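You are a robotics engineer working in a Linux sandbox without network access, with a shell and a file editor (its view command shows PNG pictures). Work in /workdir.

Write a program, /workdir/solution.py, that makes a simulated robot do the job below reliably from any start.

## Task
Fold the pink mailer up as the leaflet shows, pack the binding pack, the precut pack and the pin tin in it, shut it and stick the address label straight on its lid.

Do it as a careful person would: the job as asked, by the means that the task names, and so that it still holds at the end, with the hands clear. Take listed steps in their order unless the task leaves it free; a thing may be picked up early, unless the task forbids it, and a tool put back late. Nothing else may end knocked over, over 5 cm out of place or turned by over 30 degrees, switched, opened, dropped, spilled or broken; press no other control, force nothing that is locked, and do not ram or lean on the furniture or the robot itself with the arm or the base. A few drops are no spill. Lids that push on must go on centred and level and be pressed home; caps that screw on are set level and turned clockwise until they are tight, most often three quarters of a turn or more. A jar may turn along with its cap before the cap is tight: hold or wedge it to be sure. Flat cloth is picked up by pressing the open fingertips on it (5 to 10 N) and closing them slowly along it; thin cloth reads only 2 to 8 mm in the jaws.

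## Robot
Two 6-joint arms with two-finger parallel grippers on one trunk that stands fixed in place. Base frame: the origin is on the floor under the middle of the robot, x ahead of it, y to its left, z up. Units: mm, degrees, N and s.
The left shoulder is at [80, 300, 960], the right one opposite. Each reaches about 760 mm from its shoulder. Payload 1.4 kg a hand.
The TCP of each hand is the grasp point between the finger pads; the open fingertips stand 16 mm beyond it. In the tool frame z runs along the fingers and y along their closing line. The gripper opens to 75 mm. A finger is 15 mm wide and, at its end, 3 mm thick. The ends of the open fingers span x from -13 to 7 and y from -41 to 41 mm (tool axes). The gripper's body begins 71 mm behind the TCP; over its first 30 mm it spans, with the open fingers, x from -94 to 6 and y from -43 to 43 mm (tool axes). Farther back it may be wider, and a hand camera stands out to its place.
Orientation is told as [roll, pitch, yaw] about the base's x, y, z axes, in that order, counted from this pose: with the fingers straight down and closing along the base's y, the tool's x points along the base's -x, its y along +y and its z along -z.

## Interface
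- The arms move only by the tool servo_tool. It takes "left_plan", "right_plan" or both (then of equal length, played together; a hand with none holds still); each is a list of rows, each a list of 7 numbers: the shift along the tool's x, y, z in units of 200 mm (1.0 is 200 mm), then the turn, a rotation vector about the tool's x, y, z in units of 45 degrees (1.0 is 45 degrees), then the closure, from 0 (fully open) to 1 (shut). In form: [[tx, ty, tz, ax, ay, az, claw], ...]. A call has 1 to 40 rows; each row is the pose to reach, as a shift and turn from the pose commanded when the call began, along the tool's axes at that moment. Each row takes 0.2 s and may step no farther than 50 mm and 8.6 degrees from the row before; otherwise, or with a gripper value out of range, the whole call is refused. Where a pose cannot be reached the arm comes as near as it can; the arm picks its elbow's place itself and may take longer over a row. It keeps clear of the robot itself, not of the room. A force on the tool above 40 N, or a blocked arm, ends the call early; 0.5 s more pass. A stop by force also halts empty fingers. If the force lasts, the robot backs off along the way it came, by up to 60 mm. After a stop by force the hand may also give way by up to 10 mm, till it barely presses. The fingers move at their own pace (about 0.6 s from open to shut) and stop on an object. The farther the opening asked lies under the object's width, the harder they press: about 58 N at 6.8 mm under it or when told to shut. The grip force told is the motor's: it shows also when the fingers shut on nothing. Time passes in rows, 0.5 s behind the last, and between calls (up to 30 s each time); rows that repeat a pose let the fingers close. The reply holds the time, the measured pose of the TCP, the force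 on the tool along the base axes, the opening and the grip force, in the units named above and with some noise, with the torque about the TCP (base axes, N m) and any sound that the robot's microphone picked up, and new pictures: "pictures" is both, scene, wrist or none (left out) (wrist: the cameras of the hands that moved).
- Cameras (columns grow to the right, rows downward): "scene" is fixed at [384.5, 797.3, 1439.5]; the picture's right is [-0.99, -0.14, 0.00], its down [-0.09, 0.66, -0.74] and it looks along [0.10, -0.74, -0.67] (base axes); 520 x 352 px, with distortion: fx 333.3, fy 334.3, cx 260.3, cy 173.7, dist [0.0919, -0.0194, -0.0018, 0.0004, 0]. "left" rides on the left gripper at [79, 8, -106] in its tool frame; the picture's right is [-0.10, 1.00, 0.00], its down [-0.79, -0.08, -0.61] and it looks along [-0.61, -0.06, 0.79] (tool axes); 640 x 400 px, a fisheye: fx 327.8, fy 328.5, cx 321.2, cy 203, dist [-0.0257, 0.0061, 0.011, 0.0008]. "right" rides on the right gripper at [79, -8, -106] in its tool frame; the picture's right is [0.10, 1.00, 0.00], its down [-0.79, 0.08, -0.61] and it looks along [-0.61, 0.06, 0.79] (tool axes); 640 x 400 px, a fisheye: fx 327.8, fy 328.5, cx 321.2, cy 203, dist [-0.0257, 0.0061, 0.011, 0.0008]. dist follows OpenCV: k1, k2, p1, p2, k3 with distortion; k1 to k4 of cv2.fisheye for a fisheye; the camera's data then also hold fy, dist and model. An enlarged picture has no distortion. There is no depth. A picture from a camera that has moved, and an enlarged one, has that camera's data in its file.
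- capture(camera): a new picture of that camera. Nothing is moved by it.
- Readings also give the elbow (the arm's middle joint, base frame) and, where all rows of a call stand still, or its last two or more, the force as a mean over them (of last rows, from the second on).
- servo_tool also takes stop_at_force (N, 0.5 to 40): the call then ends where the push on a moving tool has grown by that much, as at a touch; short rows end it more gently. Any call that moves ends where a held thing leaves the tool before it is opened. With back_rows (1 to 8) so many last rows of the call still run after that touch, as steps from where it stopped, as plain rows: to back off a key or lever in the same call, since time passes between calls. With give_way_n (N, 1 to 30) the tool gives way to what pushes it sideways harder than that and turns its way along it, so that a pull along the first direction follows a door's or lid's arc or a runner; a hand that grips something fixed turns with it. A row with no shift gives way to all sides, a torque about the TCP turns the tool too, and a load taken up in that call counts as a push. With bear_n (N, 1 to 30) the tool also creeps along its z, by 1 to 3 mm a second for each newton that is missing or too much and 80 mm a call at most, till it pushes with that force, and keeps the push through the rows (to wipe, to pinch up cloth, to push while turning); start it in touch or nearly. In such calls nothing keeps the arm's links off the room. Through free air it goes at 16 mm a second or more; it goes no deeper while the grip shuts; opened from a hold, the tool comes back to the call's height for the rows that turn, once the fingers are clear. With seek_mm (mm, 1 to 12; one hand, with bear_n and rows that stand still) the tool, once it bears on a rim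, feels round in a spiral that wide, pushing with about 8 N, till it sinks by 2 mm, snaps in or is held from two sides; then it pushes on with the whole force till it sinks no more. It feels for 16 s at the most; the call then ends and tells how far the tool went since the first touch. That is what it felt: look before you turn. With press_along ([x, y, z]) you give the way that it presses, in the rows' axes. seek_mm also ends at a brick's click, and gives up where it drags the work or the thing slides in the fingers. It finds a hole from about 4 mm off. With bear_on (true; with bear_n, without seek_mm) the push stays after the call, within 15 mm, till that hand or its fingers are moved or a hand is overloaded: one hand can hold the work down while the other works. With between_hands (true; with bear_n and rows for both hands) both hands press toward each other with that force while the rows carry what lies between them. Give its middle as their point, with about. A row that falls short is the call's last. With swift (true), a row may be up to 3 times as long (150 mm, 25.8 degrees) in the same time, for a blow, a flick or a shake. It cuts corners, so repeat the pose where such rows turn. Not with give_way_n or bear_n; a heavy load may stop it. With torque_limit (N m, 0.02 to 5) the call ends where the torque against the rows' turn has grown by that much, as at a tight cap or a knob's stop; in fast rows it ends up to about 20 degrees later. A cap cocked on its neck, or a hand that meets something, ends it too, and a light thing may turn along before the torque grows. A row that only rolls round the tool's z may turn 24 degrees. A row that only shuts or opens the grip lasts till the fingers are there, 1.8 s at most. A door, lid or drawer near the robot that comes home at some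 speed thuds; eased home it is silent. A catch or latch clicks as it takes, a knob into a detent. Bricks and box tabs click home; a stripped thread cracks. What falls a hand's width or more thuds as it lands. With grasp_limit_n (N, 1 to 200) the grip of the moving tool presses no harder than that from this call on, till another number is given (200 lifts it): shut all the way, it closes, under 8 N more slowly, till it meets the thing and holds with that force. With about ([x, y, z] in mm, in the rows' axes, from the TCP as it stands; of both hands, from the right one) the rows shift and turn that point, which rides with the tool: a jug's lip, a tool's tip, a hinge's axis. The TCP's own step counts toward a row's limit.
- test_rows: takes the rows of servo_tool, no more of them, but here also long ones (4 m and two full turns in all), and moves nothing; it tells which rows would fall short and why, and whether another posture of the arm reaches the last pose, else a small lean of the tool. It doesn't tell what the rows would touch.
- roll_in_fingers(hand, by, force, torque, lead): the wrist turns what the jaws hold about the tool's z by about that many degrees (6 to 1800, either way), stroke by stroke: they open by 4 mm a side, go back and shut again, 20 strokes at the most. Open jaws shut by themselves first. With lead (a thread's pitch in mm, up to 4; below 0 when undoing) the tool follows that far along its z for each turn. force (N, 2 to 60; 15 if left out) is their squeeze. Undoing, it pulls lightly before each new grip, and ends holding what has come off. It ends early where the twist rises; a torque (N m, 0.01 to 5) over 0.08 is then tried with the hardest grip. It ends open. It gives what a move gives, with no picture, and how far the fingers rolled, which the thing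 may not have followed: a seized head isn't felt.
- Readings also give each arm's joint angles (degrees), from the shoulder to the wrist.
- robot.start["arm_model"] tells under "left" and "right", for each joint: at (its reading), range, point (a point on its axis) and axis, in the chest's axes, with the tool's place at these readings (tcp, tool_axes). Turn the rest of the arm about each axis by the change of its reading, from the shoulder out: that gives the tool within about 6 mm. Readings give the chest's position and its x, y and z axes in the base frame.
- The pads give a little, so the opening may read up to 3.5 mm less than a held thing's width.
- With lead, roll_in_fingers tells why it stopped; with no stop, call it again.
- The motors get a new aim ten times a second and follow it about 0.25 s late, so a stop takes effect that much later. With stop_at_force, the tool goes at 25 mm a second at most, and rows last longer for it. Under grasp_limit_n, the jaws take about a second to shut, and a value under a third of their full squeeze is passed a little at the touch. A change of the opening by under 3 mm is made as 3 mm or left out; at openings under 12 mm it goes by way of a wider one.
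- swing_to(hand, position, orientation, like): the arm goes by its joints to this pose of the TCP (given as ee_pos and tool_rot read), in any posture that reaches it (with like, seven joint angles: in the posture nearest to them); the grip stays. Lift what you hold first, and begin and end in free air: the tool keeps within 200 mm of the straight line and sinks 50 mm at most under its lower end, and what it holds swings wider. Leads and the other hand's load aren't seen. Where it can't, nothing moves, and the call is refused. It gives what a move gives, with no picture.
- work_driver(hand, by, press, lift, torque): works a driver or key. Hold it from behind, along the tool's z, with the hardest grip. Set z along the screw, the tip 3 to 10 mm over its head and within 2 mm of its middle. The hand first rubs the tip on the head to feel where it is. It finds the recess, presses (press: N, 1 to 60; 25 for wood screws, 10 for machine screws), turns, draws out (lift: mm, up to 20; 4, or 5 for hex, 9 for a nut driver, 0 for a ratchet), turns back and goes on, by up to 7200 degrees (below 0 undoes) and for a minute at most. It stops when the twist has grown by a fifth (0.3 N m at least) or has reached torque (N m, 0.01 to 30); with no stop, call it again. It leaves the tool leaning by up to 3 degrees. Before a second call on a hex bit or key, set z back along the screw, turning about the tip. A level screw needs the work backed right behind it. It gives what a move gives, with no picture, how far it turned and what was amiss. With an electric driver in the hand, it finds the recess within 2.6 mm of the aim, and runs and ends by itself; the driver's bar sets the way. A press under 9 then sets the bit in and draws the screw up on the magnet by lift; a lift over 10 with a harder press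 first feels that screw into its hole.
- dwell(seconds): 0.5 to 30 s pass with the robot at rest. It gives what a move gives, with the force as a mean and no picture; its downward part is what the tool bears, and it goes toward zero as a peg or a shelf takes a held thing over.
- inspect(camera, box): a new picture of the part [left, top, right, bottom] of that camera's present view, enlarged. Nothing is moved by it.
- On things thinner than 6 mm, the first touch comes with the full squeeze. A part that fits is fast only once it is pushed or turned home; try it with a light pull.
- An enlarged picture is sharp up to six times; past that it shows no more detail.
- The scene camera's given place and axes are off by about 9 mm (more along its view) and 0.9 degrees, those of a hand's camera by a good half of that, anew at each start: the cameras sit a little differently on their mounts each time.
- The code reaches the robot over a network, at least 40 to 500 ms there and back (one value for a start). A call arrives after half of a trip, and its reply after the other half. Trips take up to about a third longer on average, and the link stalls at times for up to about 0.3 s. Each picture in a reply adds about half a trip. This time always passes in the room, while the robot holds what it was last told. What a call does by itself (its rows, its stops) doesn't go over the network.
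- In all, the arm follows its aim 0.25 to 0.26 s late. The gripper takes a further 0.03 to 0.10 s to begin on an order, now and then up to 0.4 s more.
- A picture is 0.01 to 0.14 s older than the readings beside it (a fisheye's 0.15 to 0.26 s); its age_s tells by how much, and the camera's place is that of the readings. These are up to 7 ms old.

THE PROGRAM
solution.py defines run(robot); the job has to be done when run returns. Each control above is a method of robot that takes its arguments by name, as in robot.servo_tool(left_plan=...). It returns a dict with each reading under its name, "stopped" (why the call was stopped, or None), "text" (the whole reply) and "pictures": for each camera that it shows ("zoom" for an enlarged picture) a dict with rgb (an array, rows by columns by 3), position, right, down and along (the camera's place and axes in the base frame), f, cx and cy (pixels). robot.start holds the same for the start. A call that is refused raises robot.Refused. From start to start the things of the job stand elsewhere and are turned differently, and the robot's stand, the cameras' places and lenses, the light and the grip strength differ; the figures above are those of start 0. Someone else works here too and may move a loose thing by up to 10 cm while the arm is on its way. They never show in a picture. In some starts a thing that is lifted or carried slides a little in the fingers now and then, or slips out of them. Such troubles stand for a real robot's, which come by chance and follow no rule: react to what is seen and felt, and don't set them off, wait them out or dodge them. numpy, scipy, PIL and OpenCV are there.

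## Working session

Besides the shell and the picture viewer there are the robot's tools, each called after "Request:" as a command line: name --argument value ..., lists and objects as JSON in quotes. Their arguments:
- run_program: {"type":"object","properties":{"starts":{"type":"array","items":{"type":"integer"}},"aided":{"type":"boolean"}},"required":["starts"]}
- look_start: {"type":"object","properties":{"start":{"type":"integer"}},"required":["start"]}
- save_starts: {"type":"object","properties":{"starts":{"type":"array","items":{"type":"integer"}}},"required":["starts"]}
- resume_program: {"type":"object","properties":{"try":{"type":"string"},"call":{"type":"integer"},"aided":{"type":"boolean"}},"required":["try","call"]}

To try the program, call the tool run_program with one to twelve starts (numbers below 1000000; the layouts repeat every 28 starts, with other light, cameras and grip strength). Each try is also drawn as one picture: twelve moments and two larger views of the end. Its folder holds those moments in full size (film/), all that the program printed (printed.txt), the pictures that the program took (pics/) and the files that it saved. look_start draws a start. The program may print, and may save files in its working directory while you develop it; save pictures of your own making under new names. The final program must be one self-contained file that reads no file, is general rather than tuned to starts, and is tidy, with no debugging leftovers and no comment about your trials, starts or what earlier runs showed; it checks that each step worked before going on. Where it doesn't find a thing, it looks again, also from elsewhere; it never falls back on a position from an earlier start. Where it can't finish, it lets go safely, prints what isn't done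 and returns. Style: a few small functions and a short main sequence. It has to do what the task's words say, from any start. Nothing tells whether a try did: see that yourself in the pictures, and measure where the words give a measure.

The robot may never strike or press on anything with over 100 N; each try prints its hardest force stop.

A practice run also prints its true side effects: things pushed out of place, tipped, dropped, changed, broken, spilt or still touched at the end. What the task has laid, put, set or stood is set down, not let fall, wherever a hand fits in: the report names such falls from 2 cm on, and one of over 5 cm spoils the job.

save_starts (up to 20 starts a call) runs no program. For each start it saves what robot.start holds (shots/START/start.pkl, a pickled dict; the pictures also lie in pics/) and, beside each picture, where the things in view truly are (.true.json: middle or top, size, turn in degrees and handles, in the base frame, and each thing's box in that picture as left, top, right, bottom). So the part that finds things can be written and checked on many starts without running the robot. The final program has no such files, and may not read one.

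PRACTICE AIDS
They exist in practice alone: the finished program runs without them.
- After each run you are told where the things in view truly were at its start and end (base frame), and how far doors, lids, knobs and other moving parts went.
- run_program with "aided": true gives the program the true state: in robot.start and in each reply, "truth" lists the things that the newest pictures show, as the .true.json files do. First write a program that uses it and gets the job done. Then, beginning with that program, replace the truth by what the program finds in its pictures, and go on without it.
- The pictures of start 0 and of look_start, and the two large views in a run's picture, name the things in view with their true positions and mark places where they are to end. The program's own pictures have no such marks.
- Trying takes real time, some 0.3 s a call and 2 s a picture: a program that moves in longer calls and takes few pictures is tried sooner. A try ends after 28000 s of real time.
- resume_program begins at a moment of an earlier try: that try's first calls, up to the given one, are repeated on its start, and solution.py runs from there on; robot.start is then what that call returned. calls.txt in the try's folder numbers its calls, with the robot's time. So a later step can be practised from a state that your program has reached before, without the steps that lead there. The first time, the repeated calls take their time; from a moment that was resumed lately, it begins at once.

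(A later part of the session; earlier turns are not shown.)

```bash
cd /workdir && cat final/e_view.py final/f_see.py final/g_calibrate.py
```

```text
# ---------------------------------------------------------------- pictures

def camera_pose(picture):
    u, _, vt = np.linalg.svd(np.column_stack([picture['right'], picture['down'], picture['along']]))
    return pose(picture['position'], u @ vt)


class View:
    """A picture with its lens; T is the camera's pose."""

    def __init__(self, picture):
        self.rgb, self.T = picture['rgb'], camera_pose(picture)
        self.focus = vec(picture['f'], picture.get('fy') or picture['f'])
        self.centre = vec(picture['cx'], picture['cy'])
        self.fisheye = picture.get('model') == 'fisheye'
        self.lens = picture.get('dist', np.zeros(5))

    def project(self, points):
        p = (points - self.T[:3, 3]) @ self.T[:3, :3]
        k = self.lens
        if self.fisheye:
            angle = np.arctan2(norm(p[..., :2]), p[..., 2])
            xy = unit(p[..., :2]) * (angle * np.polyval([*k[3::-1], 1], np.minimum(angle ** 2, 1.8)))[..., None]
        else:
            xy = p[..., :2] / np.maximum(p[..., 2:], 1)
            r2 = np.minimum((xy ** 2).sum(-1, keepdims=True), 2)
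            xy = xy * (np.polyval([k[4], k[1], k[0], 1], r2) + 2 * xy @ [[k[3]], [k[2]]]) + r2 * (k[3], k[2])
        return np.float32(xy * self.focus + self.centre)

    def sample(self, image, pixels, outside=0):
        """The image's values at these pixels (an array of rows of them)."""
        return cv2.remap(image, pixels, None, cv2.INTER_LINEAR, borderValue=outside)

    def develop(self, tint, hands):
        """Takes the colour cast out, and marks what is pink, what the arms leave clear and what is not dark either."""
        self.colour = cv2.GaussianBlur(np.float32(self.rgb / tint), (0, 0), 0.7)
        self.light = self.colour.mean(2)
        self.red, self.blue = ((self.colour[..., k] - self.colour[..., 1]) / (self.light + 20) for k in (0, 2))
        self.pink = np.min([self.red + self.blue, 4 * self.blue + 0.25, 2.5 * self.red], 0)
        self.bright = np.percentile(self.light, 80)
        self.clear = np.ones(self.light.shape, np.float32)
        for hand in hands:
            self.hide(hand.balls(hand.joints())[-8:], RADII[-8:])
        self.open = self.clear * cv2.erode(np.float32(self.light > 0.4 * self.bright), np.ones((3, 3)))
        return self

    def hide(self, balls, radii):
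        away = norm(balls - self.T[:3, 3])
        ahead = (balls - self.T[:3, 3]) @ self.T[:3, 2] > np.maximum(0.3 * away, 2 * radii)
        pixels, sizes = np.int32(self.project(balls)).tolist(), self.focus[0] * (2.4 * radii + 8) / away
        for k in np.flatnonzero(ahead[1:] & ahead[:-1]):
            cv2.line(self.clear, pixels[k], pixels[k + 1], 0, int(sizes[k:k + 2].max()))

    def plan(self, image, points):
        """The image's values at a grid of points; 0 where they are not in view."""
        return self.sample(image, self.project(points))


def tint_of(rgb):
    """The colour cast of a picture, from its bright and nearly grey parts."""
    pixels = cv2.blur(np.float32(rgb), (3, 3))[::4, ::4].reshape(-1, 3) + 4
    red, _, blue = np.log(pixels / pixels[:, 1:2]).T
    grey = (pixels[:, 1] > 90) & (pixels.max(1) < 250) & (red + blue < 0.1) & (abs(red - 0.1) < 0.2) & (blue > -0.4)
    if grey.sum() < 50:
        return vec(1.1, 1, 0.9)
    return np.exp([np.median(red[grey]), 0, np.percentile(blue[grey], 65)])


def photograph(rig, camera, reply):
    """The reply's picture, from where the camera truly is."""
    view = View(next(iter(reply['pictures'].values())))
    if camera == 'scene':
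        view.T = rig.scene.T @ nudge(rig.scene_flaws) @ inv(rig.scene.T) @ view.T
    else:
        hand = getattr(rig, camera)
        view.T = hand.pose() @ hand.camera @ nudge(hand.flaws[6:12])
    return view.develop(rig.tints.setdefault(camera, tint_of(view.rgb)), rig.hands)


def hand_view(hand):
    hand.move(hand.target(), hold=2)
    return photograph(hand.rig, hand.name, hand.rig.call('capture', camera=hand.name))


def scene_view(rig, points=None):
    """The scene camera's picture, enlarged about these points if any are given."""
    if points is None:
        return photograph(rig, 'scene', rig.call('capture', camera='scene'))
    pixels, size = rig.scene.project(points), rig.scene.rgb.shape[1::-1]
    low, high = np.clip(pixels.min(0) - 20, 0, np.subtract(size, 60)), np.clip(pixels.max(0) + 20, 60, size)
    return photograph(rig, 'scene', rig.call('inspect', camera='scene', box=np.int32([*low, *high]).tolist()))


# ---------------------------------------------------------------- seeing the mailer

PINK = 0.12
VIEW_SPREAD = np.repeat([1.2, 0.3], 3)
LYING_SPREAD = (10, 10, 0.7, 1, 1, 5)


def search(views, images, points, weights, places, yaws):
    """The pose on the table at which the images' values at the points, weighted, add up highest, and that sum."""
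    best = (-np.inf, None)
    for yaw in yaws:
        poses = lying(*places.T, yaw)
        scores = sum(v.sample(image, v.project(apply(poses, points))) for v, image in zip(views, images)) @ weights
        best = max(best, (scores.max(), poses[scores.argmax()]), key=lambda found: found[0])
    return best[::-1]


def search_near(views, images, points, weights, M, span, turn, count=7):
    steps = np.linspace(-1, 1, count)
    return search(views, images, points, weights, M[:2, 3] + span * grid(steps, steps), yaw_of(M) + turn * steps)


def search_mailer(views, angles, M, span, turn):
    """Roughly where the mailer is, if it is within a span and a turn of M."""
    images = [(np.float32(v.pink > PINK) - 0.6) * v.open for v in views]
    points = surface(angles)[::7]
    weights = np.ones(len(points))
    places = M[:2, 3] + grid(*[np.linspace(-span, span, 7 + span // 15)] * 2)
    M = search(views, images, points, weights, places, yaw_of(M) + np.linspace(-turn, turn, 3 + turn // 4))[0]
    return search_near(views, images, points, weights, M, 20, 8, 9)[0]


def first_hits(frames, eye, rays):
    """The nearest panel that each ray meets (-1: none), and how far away."""
    back = inv(frames)
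    origin, way = apply(back, eye)[:, None], unit(rays) @ np.swapaxes(back[:, :3, :3], 1, 2)
    far = (1 - origin[..., 2]) / (way[..., 2] + 1e-12)
    far[(far < 0) | (panel_at(origin + far[..., None] * way) != np.arange(len(frames))[:, None])] = np.inf
    return np.where(np.isfinite(far.min(0)), far.argmin(0), -1), far.min(0)


class Edges:
    """The mailer's edges that a view should show, and where it does show them, within a reach in mm."""

    def __init__(self, view, frames, panels, reach):
        self.eye = view.T[:3, 3]
        self.predict(view, frames, np.flatnonzero(np.isin(RIM_PANEL, panels)), reach < 7)
        self.found, self.planes = np.zeros(0, bool), np.zeros((0, 3))
        if len(self.index):
            self.match(view, reach)

    def predict(self, view, frames, index, with_inner):
        panel = RIM_PANEL[index]
        points, normal = placed(frames, panel, RIM[index]), frames[panel, :3, 2]
        out = placed(frames, panel, (RIM + RIM_OUT)[index]) - points
        rays = points - self.eye
        across = np.cross(unit(rays), np.cross(normal, out))
        facing = (unit(across) * out).sum(1)
        length, across = norm(across), unit(across) * np.sign(facing)[:, None]
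        beyond, far = first_hits(frames, self.eye, rays + 2.5 * across)
        marked = (abs((frames[beyond, :3, 2] * normal).sum(1)) < 0.9) | (abs(far - norm(rays)) > 15)
        shown = (first_hits(frames, self.eye, rays - 1.5 * out)[0] == panel) & (abs(facing) > 0.1)
        shown &= (beyond < 0) | (marked & with_inner)
        shown &= (view.sample(view.open, view.project(points)[None])[0] > 0.9) & (unit(rays) @ view.T[:3, 2] > 0.3)
        self.index, self.points, self.across, self.outer = index[shown], points[shown], across[shown], beyond[shown] < 0
        self.pixel = norm(rays[shown]) / view.focus[0]
        self.weight = length[shown] * np.where(self.outer, 1, 0.4)

    def match(self, view, reach):
        n = int(reach / np.median(self.pixel)) + 1
        offsets = np.arange(-n - 3, n + 4) * self.pixel[:, None]
        pixels = view.project(self.points[:, None] + offsets[..., None] * self.across[:, None])
        colour, pink, seen = (view.sample(image, pixels) for image in (view.colour, view.pink, view.open))
        contrast = norm(colour[:, 2:] - colour[:, :-2]) / (colour[:, 1:-1].mean(2) + 20)
        before, here, after = contrast[:, 1:-3], contrast[:, 2:-2], contrast[:, 3:-1]
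        fits = (pink[:, :-6] > PINK) & ((pink[:, 6:] < PINK) == self.outer[:, None]) & (seen[:, :-6] * seen[:, 6:] > 0.9)
        fits &= (here > 0.07) & (here >= before) & (here > after)
        best = np.arange(len(fits)), (fits * np.minimum(here, 0.3) * (1 - 0.6 * abs(np.linspace(-1, 1, 2 * n + 1)))).argmax(1)
        shift = 0.5 * (after - before)[best] / np.maximum((2 * here - before - after)[best], 1e-6)
        self.found = fits[best]
        self.offset = offsets[:, 3:-3][best] + np.clip(shift, -0.5, 0.5) * self.pixel
        rays = self.points - self.eye
        self.planes = self.across - unit(rays) * (self.offset / norm(rays))[:, None]

    def misses(self, frames):
        """How far the found edges lie from those of these frames."""
        index = self.index[self.found]
        return ((placed(frames, RIM_PANEL[index], RIM[index]) - self.eye) * self.planes[self.found]).sum(1)

    def score(self):
        return self.weight @ (self.found - 0.4)


class Estimate:
    """The mailer's pose and angles that fit the views best, given a guess and how far off it may be."""

    def __init__(self, views, M, angles, spread, doubts, reach=12, suspects=()):
        self.views, self.guess, self.names = views, (M, angles), list(doubts)
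        self.spread = np.r_[spread, list(doubts.values()), np.tile(VIEW_SPREAD, len(views) * (len(views) > 1))]
        self.x = np.zeros(len(self.spread))
        unsure = [name for name in NAMES if doubts.get(name, 0) > 6]
        for near in (reach, reach / 1.5, reach / 2.5):
            self.refine(panels_without(unsure), near)
        for k, name in enumerate(unsure):
            self.scan(name, panels_without(unsure[k + 1:]))
        for name in suspects:
            self.scan(name, panels_without([]))
        for near in (5, 3.5, 2.5, 2):
            self.refine(panels_without([]), near)
        self.M, self.angles = self.state(self.x)
        self.doubts = dict(zip(self.names, np.sqrt(np.diag(self.covariance))[6:]))
        found = np.concatenate([e.found[e.outer] for e in self.edges])
        self.seen, self.agreement = found.sum(), found.sum() / (len(found) + 1e-9)

    def state(self, x):
        M, angles = self.guess
        return M @ nudge(x[:6]), angles | {name: angles[name] + d for name, d in zip(self.names, x[6:])}

    def frames(self, x):
        """The panels' poses for each view; each of several views may be a little off."""
        M, angles = self.state(x)
        shifts = x[6 + len(self.names):].reshape(-1, 6)
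        return M @ (nudge(shifts) if len(shifts) else EYE[None])[:, None] @ folded(angles)

    def scan(self, name, panels):
        """Tries one crease at all angles, and takes the best as the guess."""
        k, (M, angles) = 6 + self.names.index(name), self.guess
        moved = np.setdiff1d(panels, panels_without([name]))
        step = 220 / np.ptp(RIM[np.isin(RIM_PANEL, moved)] @ (*PANELS[name][2], 0)).clip(40)

        def score(turn):
            frames = self.frames(np.where(np.arange(len(self.x)) == k, turn, self.x))
            odds = 4 * np.log1p((turn / self.spread[k]) ** 2)
            return sum(Edges(v, own, moved, 2.5).score() for v, own in zip(self.views, frames)) - odds

        turn = max(np.arange(-70 if name == 'lid' or 'ear' in name else -10, 135, step) - angles[name], key=score)
        self.guess, self.x[k] = (M, angles | {name: angles[name] + turn}), 0

    def refine(self, panels, reach):
        self.edges = [Edges(v, frames, panels, reach) for v, frames in zip(self.views, self.frames(self.x))]
        noise = np.concatenate([np.hypot(e.pixel, 0.8)[e.found] for e in self.edges])
        weight = np.concatenate([e.weight[e.found] for e in self.edges]) / noise ** 2
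        tries = map(self.frames, self.x + 0.01 * np.eye(len(self.x) + 1, len(self.x), -1))
        misses = np.array([np.concatenate(list(map(Edges.misses, self.edges, frames))) for frames in tries])
        J, step = (misses[1:] - misses[0]) / 0.01, 0 * self.x
        for _ in range(6):
            trust = weight / (1 + ((misses[0] + step @ J) / np.maximum(reach / 4, 0.7 * noise)) ** 2)
            self.covariance = inv(J * trust @ J.T + np.diag(self.spread ** -2))
            step = -self.covariance @ (J * trust @ misses[0] + self.x / self.spread ** 2)
        self.x = self.x + step


def panels_without(names):
    """The panels that hang on none of these creases."""
    kept = [None]
    for name, panel in PANELS.items():
        if name not in names and panel[0] in kept:
            kept.append(name)
    return [NAMES.index(name) for name in kept[1:]]


def look(rig, *hands):
    """Brings what is known of the lying mailer up to date; returns the views taken for it."""
    box = rig.box
    doubts = {name: 1.5 for name, angle in box.angles.items() if abs(angle) > 5} | box.doubts
    views = [scene_view(rig, box.points())] + [hand_view(hand) for hand in hands]
    seen = Estimate(views, box.M, box.angles, LYING_SPREAD, doubts)
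    if seen.agreement < 0.7 or seen.seen < 40:
        views += [scene_view(rig)] + [hand_view(hand) for hand in rig.hands if hand not in hands]
        guesses = box.M, search_mailer(views, box.angles, box.M, 120, 36)
        seen = max((Estimate(views, M, box.angles, LYING_SPREAD, doubts) for M in guesses), key=lambda e: e.seen)
    if seen.agreement < 0.8:
        anew = Estimate(views, lying(*seen.M[:2, 3], yaw_of(seen.M)), seen.angles, LYING_SPREAD,
                        dict.fromkeys(box.angles, 3), suspects=NAMES[1:])
        seen = anew if anew.seen > 1.1 * seen.seen and anew.agreement > seen.agreement + 0.08 else seen
    if seen.agreement < 0.45 or seen.seen < 30:
        raise Failed('the mailer does not look as it should')
    M = lying(*seen.M[:2, 3], yaw_of(seen.M))
    for hand in rig.hands:
        if hand.hold:
            hand.grip = inv(M) @ box.M @ hand.grip
    box.M, box.angles = M, seen.angles
    box.doubts = {name: doubt for name, doubt in seen.doubts.items() if doubt > 1.5}
    note_look(rig, seen)
    return views


# ---------------------------------------------------------------- calibrating on the flat blank

FLAW_SPREAD = np.repeat([3, 3, 0.7, 1], [6, 3, 3, 6])
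SPREADS = np.r_[FLAW_SPREAD, FLAW_SPREAD, 12, 12, 25, 1, 1, 1, 5, 1, 1]
SIGHTING_NOISE = np.diag(np.repeat([0.6, 0.15], 3) ** 2)
FLAT = Mailer(EYE).angles


def mailer_in(view, angles, M, span, turn):
    return Estimate([view], search_mailer([view], angles, M, span, turn), angles, np.repeat([25, 5], 3), {}, 20)


def sight_blank(rig, view, hand):
    """Notes how the blank lies before a camera."""
    seen = mailer_in(view, FLAT, rig.box.M, 45, 8)
    if seen.seen > 60 and seen.agreement > 0.7:
        weights = np.linalg.cholesky(inv(seen.covariance + SIGHTING_NOISE)).T
        q = hand.motor_joints(hand.joints()) if hand else np.zeros(6)
        rig.sightings.append((hand.side if hand else 0, q, inv(view.T) @ seen.M, weights))
        fit_flaws(rig)


def fit_flaws(rig):
    """Finds the flaws of arms, cameras and trunk, and the blank's place, that explain the sightings."""
    sides, q, seen, weights = map(np.array, zip(*rig.sightings))

    def adopt(x):
        rig.left.flaws, rig.right.flaws, rig.scene_flaws, rig.trunk_flaws, place = np.split(x, (18, 36, 42, 45))
        rig.left.trunk = rig.right.trunk = pose(960 * UP) @ nudge(np.r_[0, 0, rig.trunk_flaws, 0]) @ pose(-960 * UP)
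        rig.box.M = lying(*place)

    def misfit(x):
        adopt(x)
        cameras = np.tile(rig.scene.T @ nudge(rig.scene_flaws), (len(q), 1, 1))
        for hand in rig.hands:
            own = q[sides == hand.side]
            cameras[sides == hand.side] = hand.forward(own + slack(own, hand.flaws)) @ hand.camera @ nudge(hand.flaws[6:12])
        return np.r_[(weights @ change(seen, inv(cameras) @ rig.box.M)[..., None]).ravel(), x[:45] / SPREADS]

    start = np.r_[rig.left.flaws, rig.right.flaws, rig.scene_flaws, rig.trunk_flaws, rig.box.M[:2, 3], yaw_of(rig.box.M)]
    adopt(least_squares(misfit, start, loss='soft_l1', f_scale=2, max_nfev=8).x)


def viewpoints(hand, count):
    """Tool poses, as unlike as may be, from which the hand's camera sees the blank well."""
    def some(low, high):
        return chance.uniform(low, high, 3000)

    chance = np.random.default_rng(0)
    R = lean(hand.side * some(-130, 40), some(0, 55), some(-110, 110))
    targets = apply(hand.rig.box.M, np.c_[some(-60, 60), some(0, 110), some(0, 0)])
    T = at(targets - (R @ hand.camera[:3, 2]) * some(240, 380)[:, None], R, hand.camera[:3, 3])
    q, margin = hand.solve(T)
    shapes = hand.shapes(q)
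    balls = shapes[:, 0]
    good = (margin > 10) & ((balls[..., 2] - RADII).min(1) > TABLE + 105) & (balls[..., 0].max(1) < 590)
    good &= (stand_gap(shapes) > 40) & (arm_gap(shapes, hand.other.shapes(hand.other.joints())) > 60)
    good &= ((R @ hand.camera[:3, 2])[:, 2] < -0.6) & (abs(balls[:, :12, 1]).max(1) < 400)
    T, q = T[good], q[good] * (1.5, 2, 1.5, 1, 1, 0.7)
    chosen = [norm(q - q.mean(0)).argmin()]
    while len(chosen) < min(count, len(q)):
        chosen.append(norm(q[:, None] - q[chosen]).min(1).argmax())
    tour = chosen[:1]
    while len(tour) < len(chosen):
        tour.append(min(set(chosen) - set(tour), key=lambda k: norm(q[k] - q[tour[-1]])))
    return T[tour]


def overviews(rig):
    """Views of the whole table, one after another: from the scene camera, then from the hands held high."""
    yield scene_view(rig)
    for hand in rig.hands:
        for x, y, towards in ((330, 300, 0), (330, 330, -80), (350, 90, 40)):
            hand.travel(at((x, y * hand.side, 955), lean(towards * hand.side, 0)), 75)
            yield hand_view(hand)
        hand.rest()


def find_mailer(rig, angles, agreement):
    """Looks for the mailer all over the table; returns its pose."""
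    for view in overviews(rig):
        seen = max((mailer_in(view, angles, lying(440, 40, yaw), 280, 20) for yaw in range(0, 360, 45)),
                   key=lambda e: e.seen * e.agreement ** 2)
        if seen.seen > 160 * agreement and seen.agreement > agreement:
            heart = apply(seen.M, HEART)
            heart += (heart - view.T[:3, 3]) * (heart[2] - TABLE) / (view.T[2, 3] - heart[2])
            return lying(*heart[:2], yaw_of(seen.M)) @ pose(-HEART)
    raise Failed('the mailer was not found')


def calibrate(rig, count=12):
    """Looks at the flat blank from many postures, to learn where the hands and cameras truly are."""
    for _ in range(3):
        for hand in rig.hands:
            hand.rest()
        rig.box = Mailer(find_mailer(rig, FLAT, 0.75))
        rig.sightings = []
        for hand in rig.hands:
            hand.rest()
        sight_blank(rig, scene_view(rig, rig.box.points()), None)
        for hand in rig.hands:
            for T in viewpoints(hand, count):
                hand.travel(T, 75)
                sight_blank(rig, hand_view(hand), hand)
            hand.rest()
        again = Estimate([scene_view(rig, rig.box.points())], rig.box.M, FLAT, (1, 1, 0.5, 0.1, 0.1, 0.3), {}, 5)
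        if again.agreement > 0.6 and len(rig.sightings) > 1.5 * count:
            return
    raise Failed('the hands could not be calibrated on the blank')
```

```bash
cd /workdir && cat final/h_bench.py final/i_poses.py final/j_plan.py
```

```text
# ---------------------------------------------------------------- seeing the table and the packs

CELL = 4


def level(xs, ys, z=TABLE):
    """A grid of points at one height, with a row for each x."""
    return grid(xs, ys, [z]).reshape(len(xs), len(ys), 3)


def front_edge(views, xs, ys, slopes):
    """The line x = a + b y along which the light table gives way to the dark floor."""
    drop, points = 0, level(xs, ys)
    for view in views:
        on, off = (view.plan(view.light, points + d * X) for d in (1.5, -1.5))
        bare = view.plan(view.open * (view.pink < PINK), points + 6 * X) * (view.plan(view.open, points - 6 * X) < 0.1)
        drop = drop + bare * (off > 0) * np.maximum(on - off, 0) / view.bright
    rows = np.clip(np.arange(len(xs))[:, None] + np.rint(slopes[:, None, None] * ys).astype(int), 0, len(xs) - 1)
    scores = cv2.GaussianBlur(drop[rows, np.arange(len(ys))].sum(2), (5, 1), 1)
    slope, x = np.unravel_index(scores.argmax(), scores.shape)
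    return vec(xs[x], slopes[slope])


def plain(view, points):
    """Whether the view shows bare table or flat card at the points."""
    colour = cv2.blur(view.plan(view.colour, points), (2, 2))
    contrast = cv2.morphologyEx(colour, cv2.MORPH_GRADIENT, np.ones((3, 3))).max(2) / (colour.mean(2) + 20)
    good = (contrast < 0.09) & (view.plan(view.open, points) > 0.9) & (view.plan(view.blue, points) > -0.45)
    return cv2.erode(np.uint8(good), np.ones((3, 3))) > 0


class Bench:
    """The table: its front edge, its left end and the outline of what stands on it."""

    def __init__(self, views, loose):
        self.edge = front_edge(views, np.arange(150, 420), np.arange(-400, 400, 5), np.linspace(-0.05, 0.05, 21))
        self.frame = lying(self.edge[0], 0, -np.degrees(self.edge[1]))
        self.end = self.find_end(views)
        cells = apply(self.frame, level(np.arange(50, 560, CELL), np.arange(-600, 680, CELL), 0))
        taken = ~np.any([plain(view, cells) for view in views], 0) & (abs(self.inside(cells)[1]) > 24)
        taken &= cKDTree(loose[:, :2]).query(cells[..., :2])[0] > 22
        self.feet = cells[cv2.erode(np.uint8(taken), np.ones((3, 3))) > 0]
        self.tree = cKDTree(self.feet[:, :2])

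    def find_end(self, views):
        """The dark seam between the table and the bench beside it."""
        ys = np.arange(180, 620, 2)
        points, seam = apply(self.frame, level(np.arange(20, 380, 10), ys, 0)), 0
        for view in views:
            light = [view.plan(view.light, points + d * Y) for d in (0, 12, -12)]
            seam = seam + np.clip((np.minimum(*light[1:]) - light[0]) / view.bright, 0, 0.4).sum(0)
        return ys[seam.argmax()]

    def inside(self, points):
        """How far the points lie from the table's front edge and from its left end."""
        local = apply(inv(self.frame), points)
        return local[..., 0], self.end - local[..., 1]

    def room(self, points):
        return np.minimum(self.tree.query(points[..., :2], distance_upper_bound=100)[0], 100)

    def points(self):
        return np.vstack([self.feet[k::7] + height * UP for k, height in enumerate((15, 35, 55, 75))])


class Pack:
    """One of the things to pack: its size, a test for its hue and, once seen, its pose."""

    def __init__(self, name, size, hue, coloured_sides, side, slot, across, rake):
        self.name, self.size, self.hue, self.T = name, vec(*size), hue, None
        self.side, self.slot, self.across, self.rake = side, slot, across, rake
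        self.corners = grid((-0.47, 0.47), (-0.46, 0.46), (0.9, 0.3) if coloured_sides else (1,)) * size

    def shows(self, view):
        return np.float32(self.hue(view)) * view.clear

    def points(self):
        return apply(self.T, grid(*[np.linspace(-0.5, 0.5, 5)] * 2, (0.8,)) * self.size)

    def width(self, grasp):
        return abs(grasp[..., :2, 1]) @ self.size[:2]

    def find(self, views, centre, span):
        """Looks for the pack within a span of the centre; returns whether the views show it."""
        points = level(*(np.arange(c - s, c + s, CELL) for c, s in zip(centre, span)), TABLE + 14)
        share = sum(cv2.blur(view.plan(self.shows(view), points), (17, 17)) for view in views)
        return share.max() > 0.12 and self.measure(views, points.reshape(-1, 3)[share.argmax()])

    def measure(self, views, spot):
        """Fits the pack's outline to that of its colour near a spot; returns whether it fits."""
        ways = rot(UP, np.arange(0, 360, 15))[:, 0]
        points = level(*(np.arange(c - 70, c + 70) for c in spot[:2]), TABLE + self.size[2])
        eyes, extents = [], []
        for view in views:
            mask = cv2.morphologyEx(view.plan(self.shows(view), points), cv2.MORPH_OPEN, np.ones((3, 3))) > 0.5
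            if mask.sum() > 300:
                eyes.append(view.T[:3, 3])
                extents.append((points[mask] @ ways.T).max(0))
        if not eyes:
            return False
        eyes = np.array(eyes)[:, None]

        def misfit(x):
            corners = apply(lying(*x), self.corners)
            seen = eyes + (corners - eyes) * (points[0, 0, 2] - eyes[..., 2:]) / (corners - eyes)[..., 2:]
            return ((seen @ ways.T).max(1) - extents).ravel()

        fit = min((least_squares(misfit, (*spot[:2], yaw), loss='soft_l1', f_scale=1.5) for yaw in range(0, 180, 30)),
                  key=lambda result: result.cost)
        miss = np.percentile(abs(fit.fun).reshape(len(eyes), -1), 80, 1).min()
        if miss < 7:
            before = 0 if self.T is None else yaw_of(self.T)
            self.T = lying(*fit.x[:2], before + wrapped(fit.x[2] - before, 90 if self.size[0] == self.size[1] else 180))
        return miss < 7


def is_blue(view):
    return (view.blue > 0.2) & (view.red < 0.03)


def is_yellow(view):
    return (view.blue < -0.45) & (view.red > 0.05) & (view.red < -view.blue)


def is_teal(view):
    return (view.red < -0.17) & (view.blue < 0.12)


def new_packs():
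    """The packs, each with its hand, its slot (u, v, the hand's heading), the headings to take it at and the rake."""
    return [Pack('binding pack', (80, 40, 16), is_blue, True, -1, (8, 4, 90), (0, 180), 20),
            Pack('pin tin', (60, 36, 16), is_yellow, True, 1, (52.5, 2, 0), (90, 270), 26),
            Pack('precut pack', (52, 52, 17), is_teal, False, 1, (-46.5, 2, 0), (0, 90, 180, 270), 10)]


def find_pack(rig, pack, views=()):
    """Looks for a pack all over the table: in these views, then in new ones."""
    def found(views):
        return pack.find(views, (490, 60), (290, 570))

    if not (views and found(views)) and not any(found([view]) for view in overviews(rig)):
        raise Failed(f'the {pack.name} was not found')


def survey(rig):
    views = list(overviews(rig))
    for pack in rig.packs:
        find_pack(rig, pack, views)
    rig.bench = Bench(views, np.vstack([thing.points() for thing in (rig.box, *rig.packs)]))


# ---------------------------------------------------------------- the hands' poses, in the mailer's frame

def aimed(side, towards, tilt, roll, rake=0):
    """An orientation of the left hand (side 1), or its mirror image."""
    return lean(90 - side * (90 - towards), tilt, side * roll, rake)


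def grip_on(panel, angles, point, towards, flip):
    """The jaws about a panel, with their tips at a point of it and heading along it."""
    return panel_frame(panel, angles) @ at(vec(*point, 1), axes(vec(cos(towards), sin(towards), 0), flip * UP))


def side_name(side):
    return 'left ' if side > 0 else 'right '


CORNER = vec(-210, 35, 1)
FLOOR_PRESS = at(vec(-30, 40, 2), lean(-75, 25, 90))
FIRST_GRIP = grip_on('front', {'front': 88}, (-40, -90), 70, 1)
FRONT_GRIP = grip_on('front', {'front': 88}, (62, -90), 115, -1)
FRONT = Crease('front', -40, {})


def under_front(depth, height=7):
    return at(FRONT.point(61 - depth, height), lean(90, 52, -90, 30))


def front_stop(angle, behind=4):
    radius, tilt = (np.interp(angle, (10, 45, 90, 140), keys) for keys in ((45, 42, 42, 46), (52, 48, 30, 20)))
    return at(FRONT.arc(angle, radius, behind), lean(90, tilt, -90, 30)), 0, [FRONT.way(angle + 90), FRONT.way(angle)]


def wall_grip(side, height=25):
    return at(Crease(side_name(side) + 'outer', -12, {}).point(-2.4, height), aimed(side, 0, 0, 90, 25))


def tipped(side, roll, pitch, pivot=150):
    """The mailer with one side and its back raised."""
    return about(side * pivot * X, side * Y, roll) @ about(-58.5 * Y, X, pitch)


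def lid_grip(back, lid):
    return grip_on('lid', {'back': back, 'lid': lid}, (-55, 212), -13, -1)


BACK_FOLD = [(45, 0), (55, -10), (65, -22), (75, -35), (90, -50), (105, -60), (120, -68), (135, -74), (150, -80)]


def ear_stop(side, wall, angles, angle, radius=40, behind=5):
    crease = Crease(f'{side_name(side)}{wall} ear', -90.5 if wall == 'front' else 74.5, angles)
    attitude = (-12, 45, 15) if wall == 'front' else vec(-8, 50, 80) + vec(45, -5, 25) * max(angle, 0) / 150
    return at(crease.arc(angle, radius, behind), aimed(side, *attitude)), 0, [crease.way(angle + 90)]


# The side wall's way up and over: the angles of its outer and inner part, where the finger meets the inner part,
# the hand's tilt and rake, its gap, and how far the pad lies from the finger's outside.
ROLL_KEYS = np.array([(14, 3, 42, 50, 0, 0, 3), (26, 10, 41, 50, 3, 0, 3), (45, 20, 38, 50, 5, 0, 3),
                      (90, 45, 33, 40, 20, 10, 3), (90, 90, 40, 15, 25, 58, 1.5), (90, 130, 47, 5, 25, 54, 0),
                      (90, 165, 53, 2, 25, 26, 0)])


def roll_stop(side, outer, inner, radius, tilt, rake, gap, lead):
    crease = Crease(side_name(side) + 'outer', -12, {})
    along, across = crease.way(outer + inner), crease.way(outer + inner + 90)
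    p = crease.arc(outer, 62) + 4.7 * crease.way(outer + inner / 2) + radius * along - 1.5 * across
    return at(p, aimed(side, 0, tilt, 90, rake), finger(-side * (gap / 2 + lead))), gap, [across, along]


def beside_wall(side, out, height):
    return at(Crease(side_name(side) + 'outer', -12, {}).point(out, height), aimed(side, 0, 50, 90))


def slot(pack):
    u, v, towards = pack.slot
    return at(vec(u, v, 8), lean(towards, pack.rake))


def open_box(lid, tuck=0):
    return dict.fromkeys(NAMES[1:], 90) | {'lid': lid, 'tuck': tuck, 'left wing': 0, 'right wing': 0}


def lid_clamp(lid):
    return grip_on('lid', open_box(lid), (-60, 165), -12, -1)


def tuck_clamp(lid, tuck):
    return grip_on('tuck', open_box(lid, tuck), (24, 252), -110, 1)


def astride(crease, flip, dip, rake, angle, slack, radius, behind):
    """One finger's end on a flap of the lid, the other finger behind the crease."""
    R = axes(-crease.way(dip), flip * crease.way(dip + 90)) @ rot(Y, rake)
    gap = np.clip(radius * (sin(angle - dip) + max(cos(angle - dip) * sin(dip) / cos(dip), 0)) + 2 + slack, 20, 74)
    return at(crease.arc(angle, radius, behind), R, finger(flip * gap / 2)), gap, [crease.way(angle + 90), crease.way(angle)]


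def flap_stop(name, angles, angle, slack=26):
    along, *attitude = {'tuck': (25, 1, -5, -27), 'right wing': (174, 1, 18, 12), 'left wing': (174, -1, 18, 12)}[name]
    return astride(Crease(name, along, angles), *attitude, angle, slack, 42, np.interp(angle, (0, 90), (6, 1)))


def flap_entry(name, angles):
    """The poses and gaps that bring the fingers behind a flap."""
    T, gap, _ = flap_stop(name, angles, angles[name] - 23)
    return [(pose(90 * X) @ T if name == 'tuck' else backed(T, 50), gap), (T, gap)]


def hook_stop(lid, tuck, slack, behind=1):
    tilt, radius = np.interp(lid, (-8, 1, 21, 33, 45, 72), (16, 11, 6, 6, 17, 46)), np.interp(lid, (21, 72), (36, 30))
    return *astride(Crease('tuck', 25, open_box(lid)), 1, tilt - lid, -18, tuck, slack, radius, behind)[:2], XYZ


def lid_press(lid):
    """The rear finger on the lid, the other one beyond its front edge."""
    tilt, gap = (np.interp(lid, (73, 75, 78, 83, 90), keys) for keys in ((33, 22, 12, 3, 0), (40, 46, 52, 55, 55)))
    R = rot(X, tilt) @ axes(-UP, -Y) @ rot(Y, -18)
    return at(apply(panel_frame('lid', open_box(lid)), (25, 208, -0.5)), R, finger(-gap / 2)), gap, XYZ


def label_grasp(roll):
    return at(vec(0, -31, 0), lean(90, 60, roll))


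def label_stop(roll, height):
    """The hand at a height over the label's place, with the far end of the hanging label over its own."""
    return pose((0, 76 - np.sqrt(76 ** 2 - min(height, 40) ** 2), height)) @ label_grasp(roll)


def label_press(u, v):
    return at(vec(u, v, LID), lean(-15, 25, 0, 20))


# ---------------------------------------------------------------- choosing where to work

NOTHING = cKDTree([(0, 0, 0)])


def ease(hand, T, gap, things):
    """How well a hand can take up these poses: 1 is with room to spare, below 0 is not at all."""
    q, margin = hand.solve(T)
    _, room, stand = hand.room(q, gap, things)
    return np.min([margin / 10, room / 15, stand / 20], 0)


class Stage:
    """A piece of work: the mailer's usual place for it, its shapes, and the poses that both hands take up together."""

    def __init__(self, usual, shapes, pairs, rule=None):
        self.usual, self.rule = vec(*usual), rule or supported
        self.outline = np.vstack([placed(folded(angles), RIM_PANEL[::4], RIM[::4]) for angles in shapes])
        self.pairs = pairs

    def ease(self, rig, M):
        things = cKDTree(rig.bench.points())
        room = rig.bench.room(apply(M, self.outline)) + np.maximum(self.outline[:, 2] - 90, 0)
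        scores = [self.rule(rig.bench, M), (room.min(-1) - 8) / 20 - (room < 8).sum(-1) / 10]
        for pair in self.pairs:
            poses = [(hand, M @ T) for hand, T in zip(rig.hands, pair) if T is not None]
            scores += [ease(hand, T, 30, things) for hand, T in poses]
            if len(poses) == 2:
                scores.append(arm_gap(*(hand.shapes(hand.solve(T)[0]) for hand, T in poses)) / 20)
        return np.min(scores, 0)

    def place(self, rig):
        best = self.usual
        for steps, counts in (((14, 40, 8), (8, 4, 2)), ((4, 14, 3), (2, 2, 2))) * 2:
            tries = best + steps * grid(*(range(-n, n + 1) for n in counts))
            scores = np.concatenate([self.ease(rig, lying(*part.T)) for part in np.array_split(tries, 4)])
            best = tries[(np.minimum(scores, 1.2) - norm((tries - self.usual) / (900, 1500, 150))).argmax()]
        return lying(*best)

    def space(self, rig, M):
        """Points of the mailer and the hands that come low over the table."""
        points = [apply(M, self.outline), apply(M, surface(FLAT)[abs(SURFACE[:, 1]) < 60])]
        for hand, T in ((h, T) for pair in self.pairs for h, T in zip(rig.hands, pair) if T is not None):
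            points.append(hand.balls(hand.solve(M @ T)[0]) - np.outer(RADII, UP))
        points = np.vstack(points)
        return points[points[:, 2] < TABLE + 35]


def supported(bench, M):
    """The mailer's floor lies on the table."""
    front, left = bench.inside(apply(M, grid((-70, 70), (-58, 58), [0])))
    return np.minimum(front, left).min(-1) / 10


def overhanging(bench, M):
    """The left wall's corner hangs over the table's edge, far enough to tip the blank by."""
    return np.minimum(1.4 - abs(bench.inside(apply(M, CORNER))[0] + 24) / 7, 1.6 - abs(yaw_of(inv(bench.frame) @ M) - 13) / 5)


def side_stage(side, usual, holder, shape):
    stops = [ear_stop(side, wall, shape, angle)[0] for wall in ('front', 'back') for angle in (0, 150)]
    stops += [backed(stops[0], 50), backed(stops[2], 50), beside_wall(side, 150, 12), wall_grip(side, 12)]
    stops += [roll_stop(side, *key)[0] for key in ROLL_KEYS[2:6]]
    return Stage(usual, [shape], [(T, holder)[::side] for T in stops])


def lid_stage(usual):
    forward, upright, clamp = open_box(15), open_box(-8, 70), tuck_clamp(-8, 70)

    def wrapping(name, angles):
        return [flap_entry(name, angles)[0][0], flap_stop(name, angles, 0)[0], flap_stop(name, angles, 150)[0]]

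    pairs = [(lifted(slot(pack), height), None)[::pack.side] for pack in new_packs() for height in (0, 100)]
    pairs += [(backed(lid_clamp(-42), 30), None)] + [(lid_clamp(15), T) for T in wrapping('tuck', forward)]
    pairs += [(lid_clamp(-8), T) for T in wrapping('right wing', upright)] + [(T, clamp) for T in wrapping('left wing', upright)]
    pairs += [(None, lifted(hook_stop(-8, 70, 18)[0], 25))]
    pairs += [(label_press(0, 25), pose((0, -way, LID)) @ label_stop(roll, 13)) for roll in (90, -90) for way in (0, 22)]
    return Stage(usual, [open_box(-42)], pairs)


def stages():
    walls = {'front': 88, 'back': 88, 'lid': -40}
    left_wall = {'left ' + name: 90 for name in ('front ear', 'back ear', 'outer', 'top', 'inner')}
    raised = tipped(1, 16, 5)
    return {
        'front': Stage((460, 20, 13), [FLAT], [(None, under_front(-45, 30)), (None, under_front(-20))]
                       + [(FLOOR_PRESS, front_stop(angle)[0]) for angle in (20, 90, 140)] + [(None, FIRST_GRIP)], overhanging),
        'back': Stage((405, 10, -62), [{'front': 88}],
                      [(backed(raised @ lid_grip(0, 0), way), raised @ FRONT_GRIP) for way in (0, 90)]
                      + [(lid_grip(*key), FRONT_GRIP) for key in [*BACK_FOLD[::2], (166, -86)]]),
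        'left': side_stage(1, (450, 50, -72), FRONT_GRIP, walls),
        'right': side_stage(-1, (450, -20, -104), wall_grip(1), walls | left_wall),
        'lid': lid_stage((425, -40, -77))}


STAGES = stages()


def plan(rig):
    survey(rig)
    rig.places = {name: stage.place(rig) for name, stage in STAGES.items()}
```

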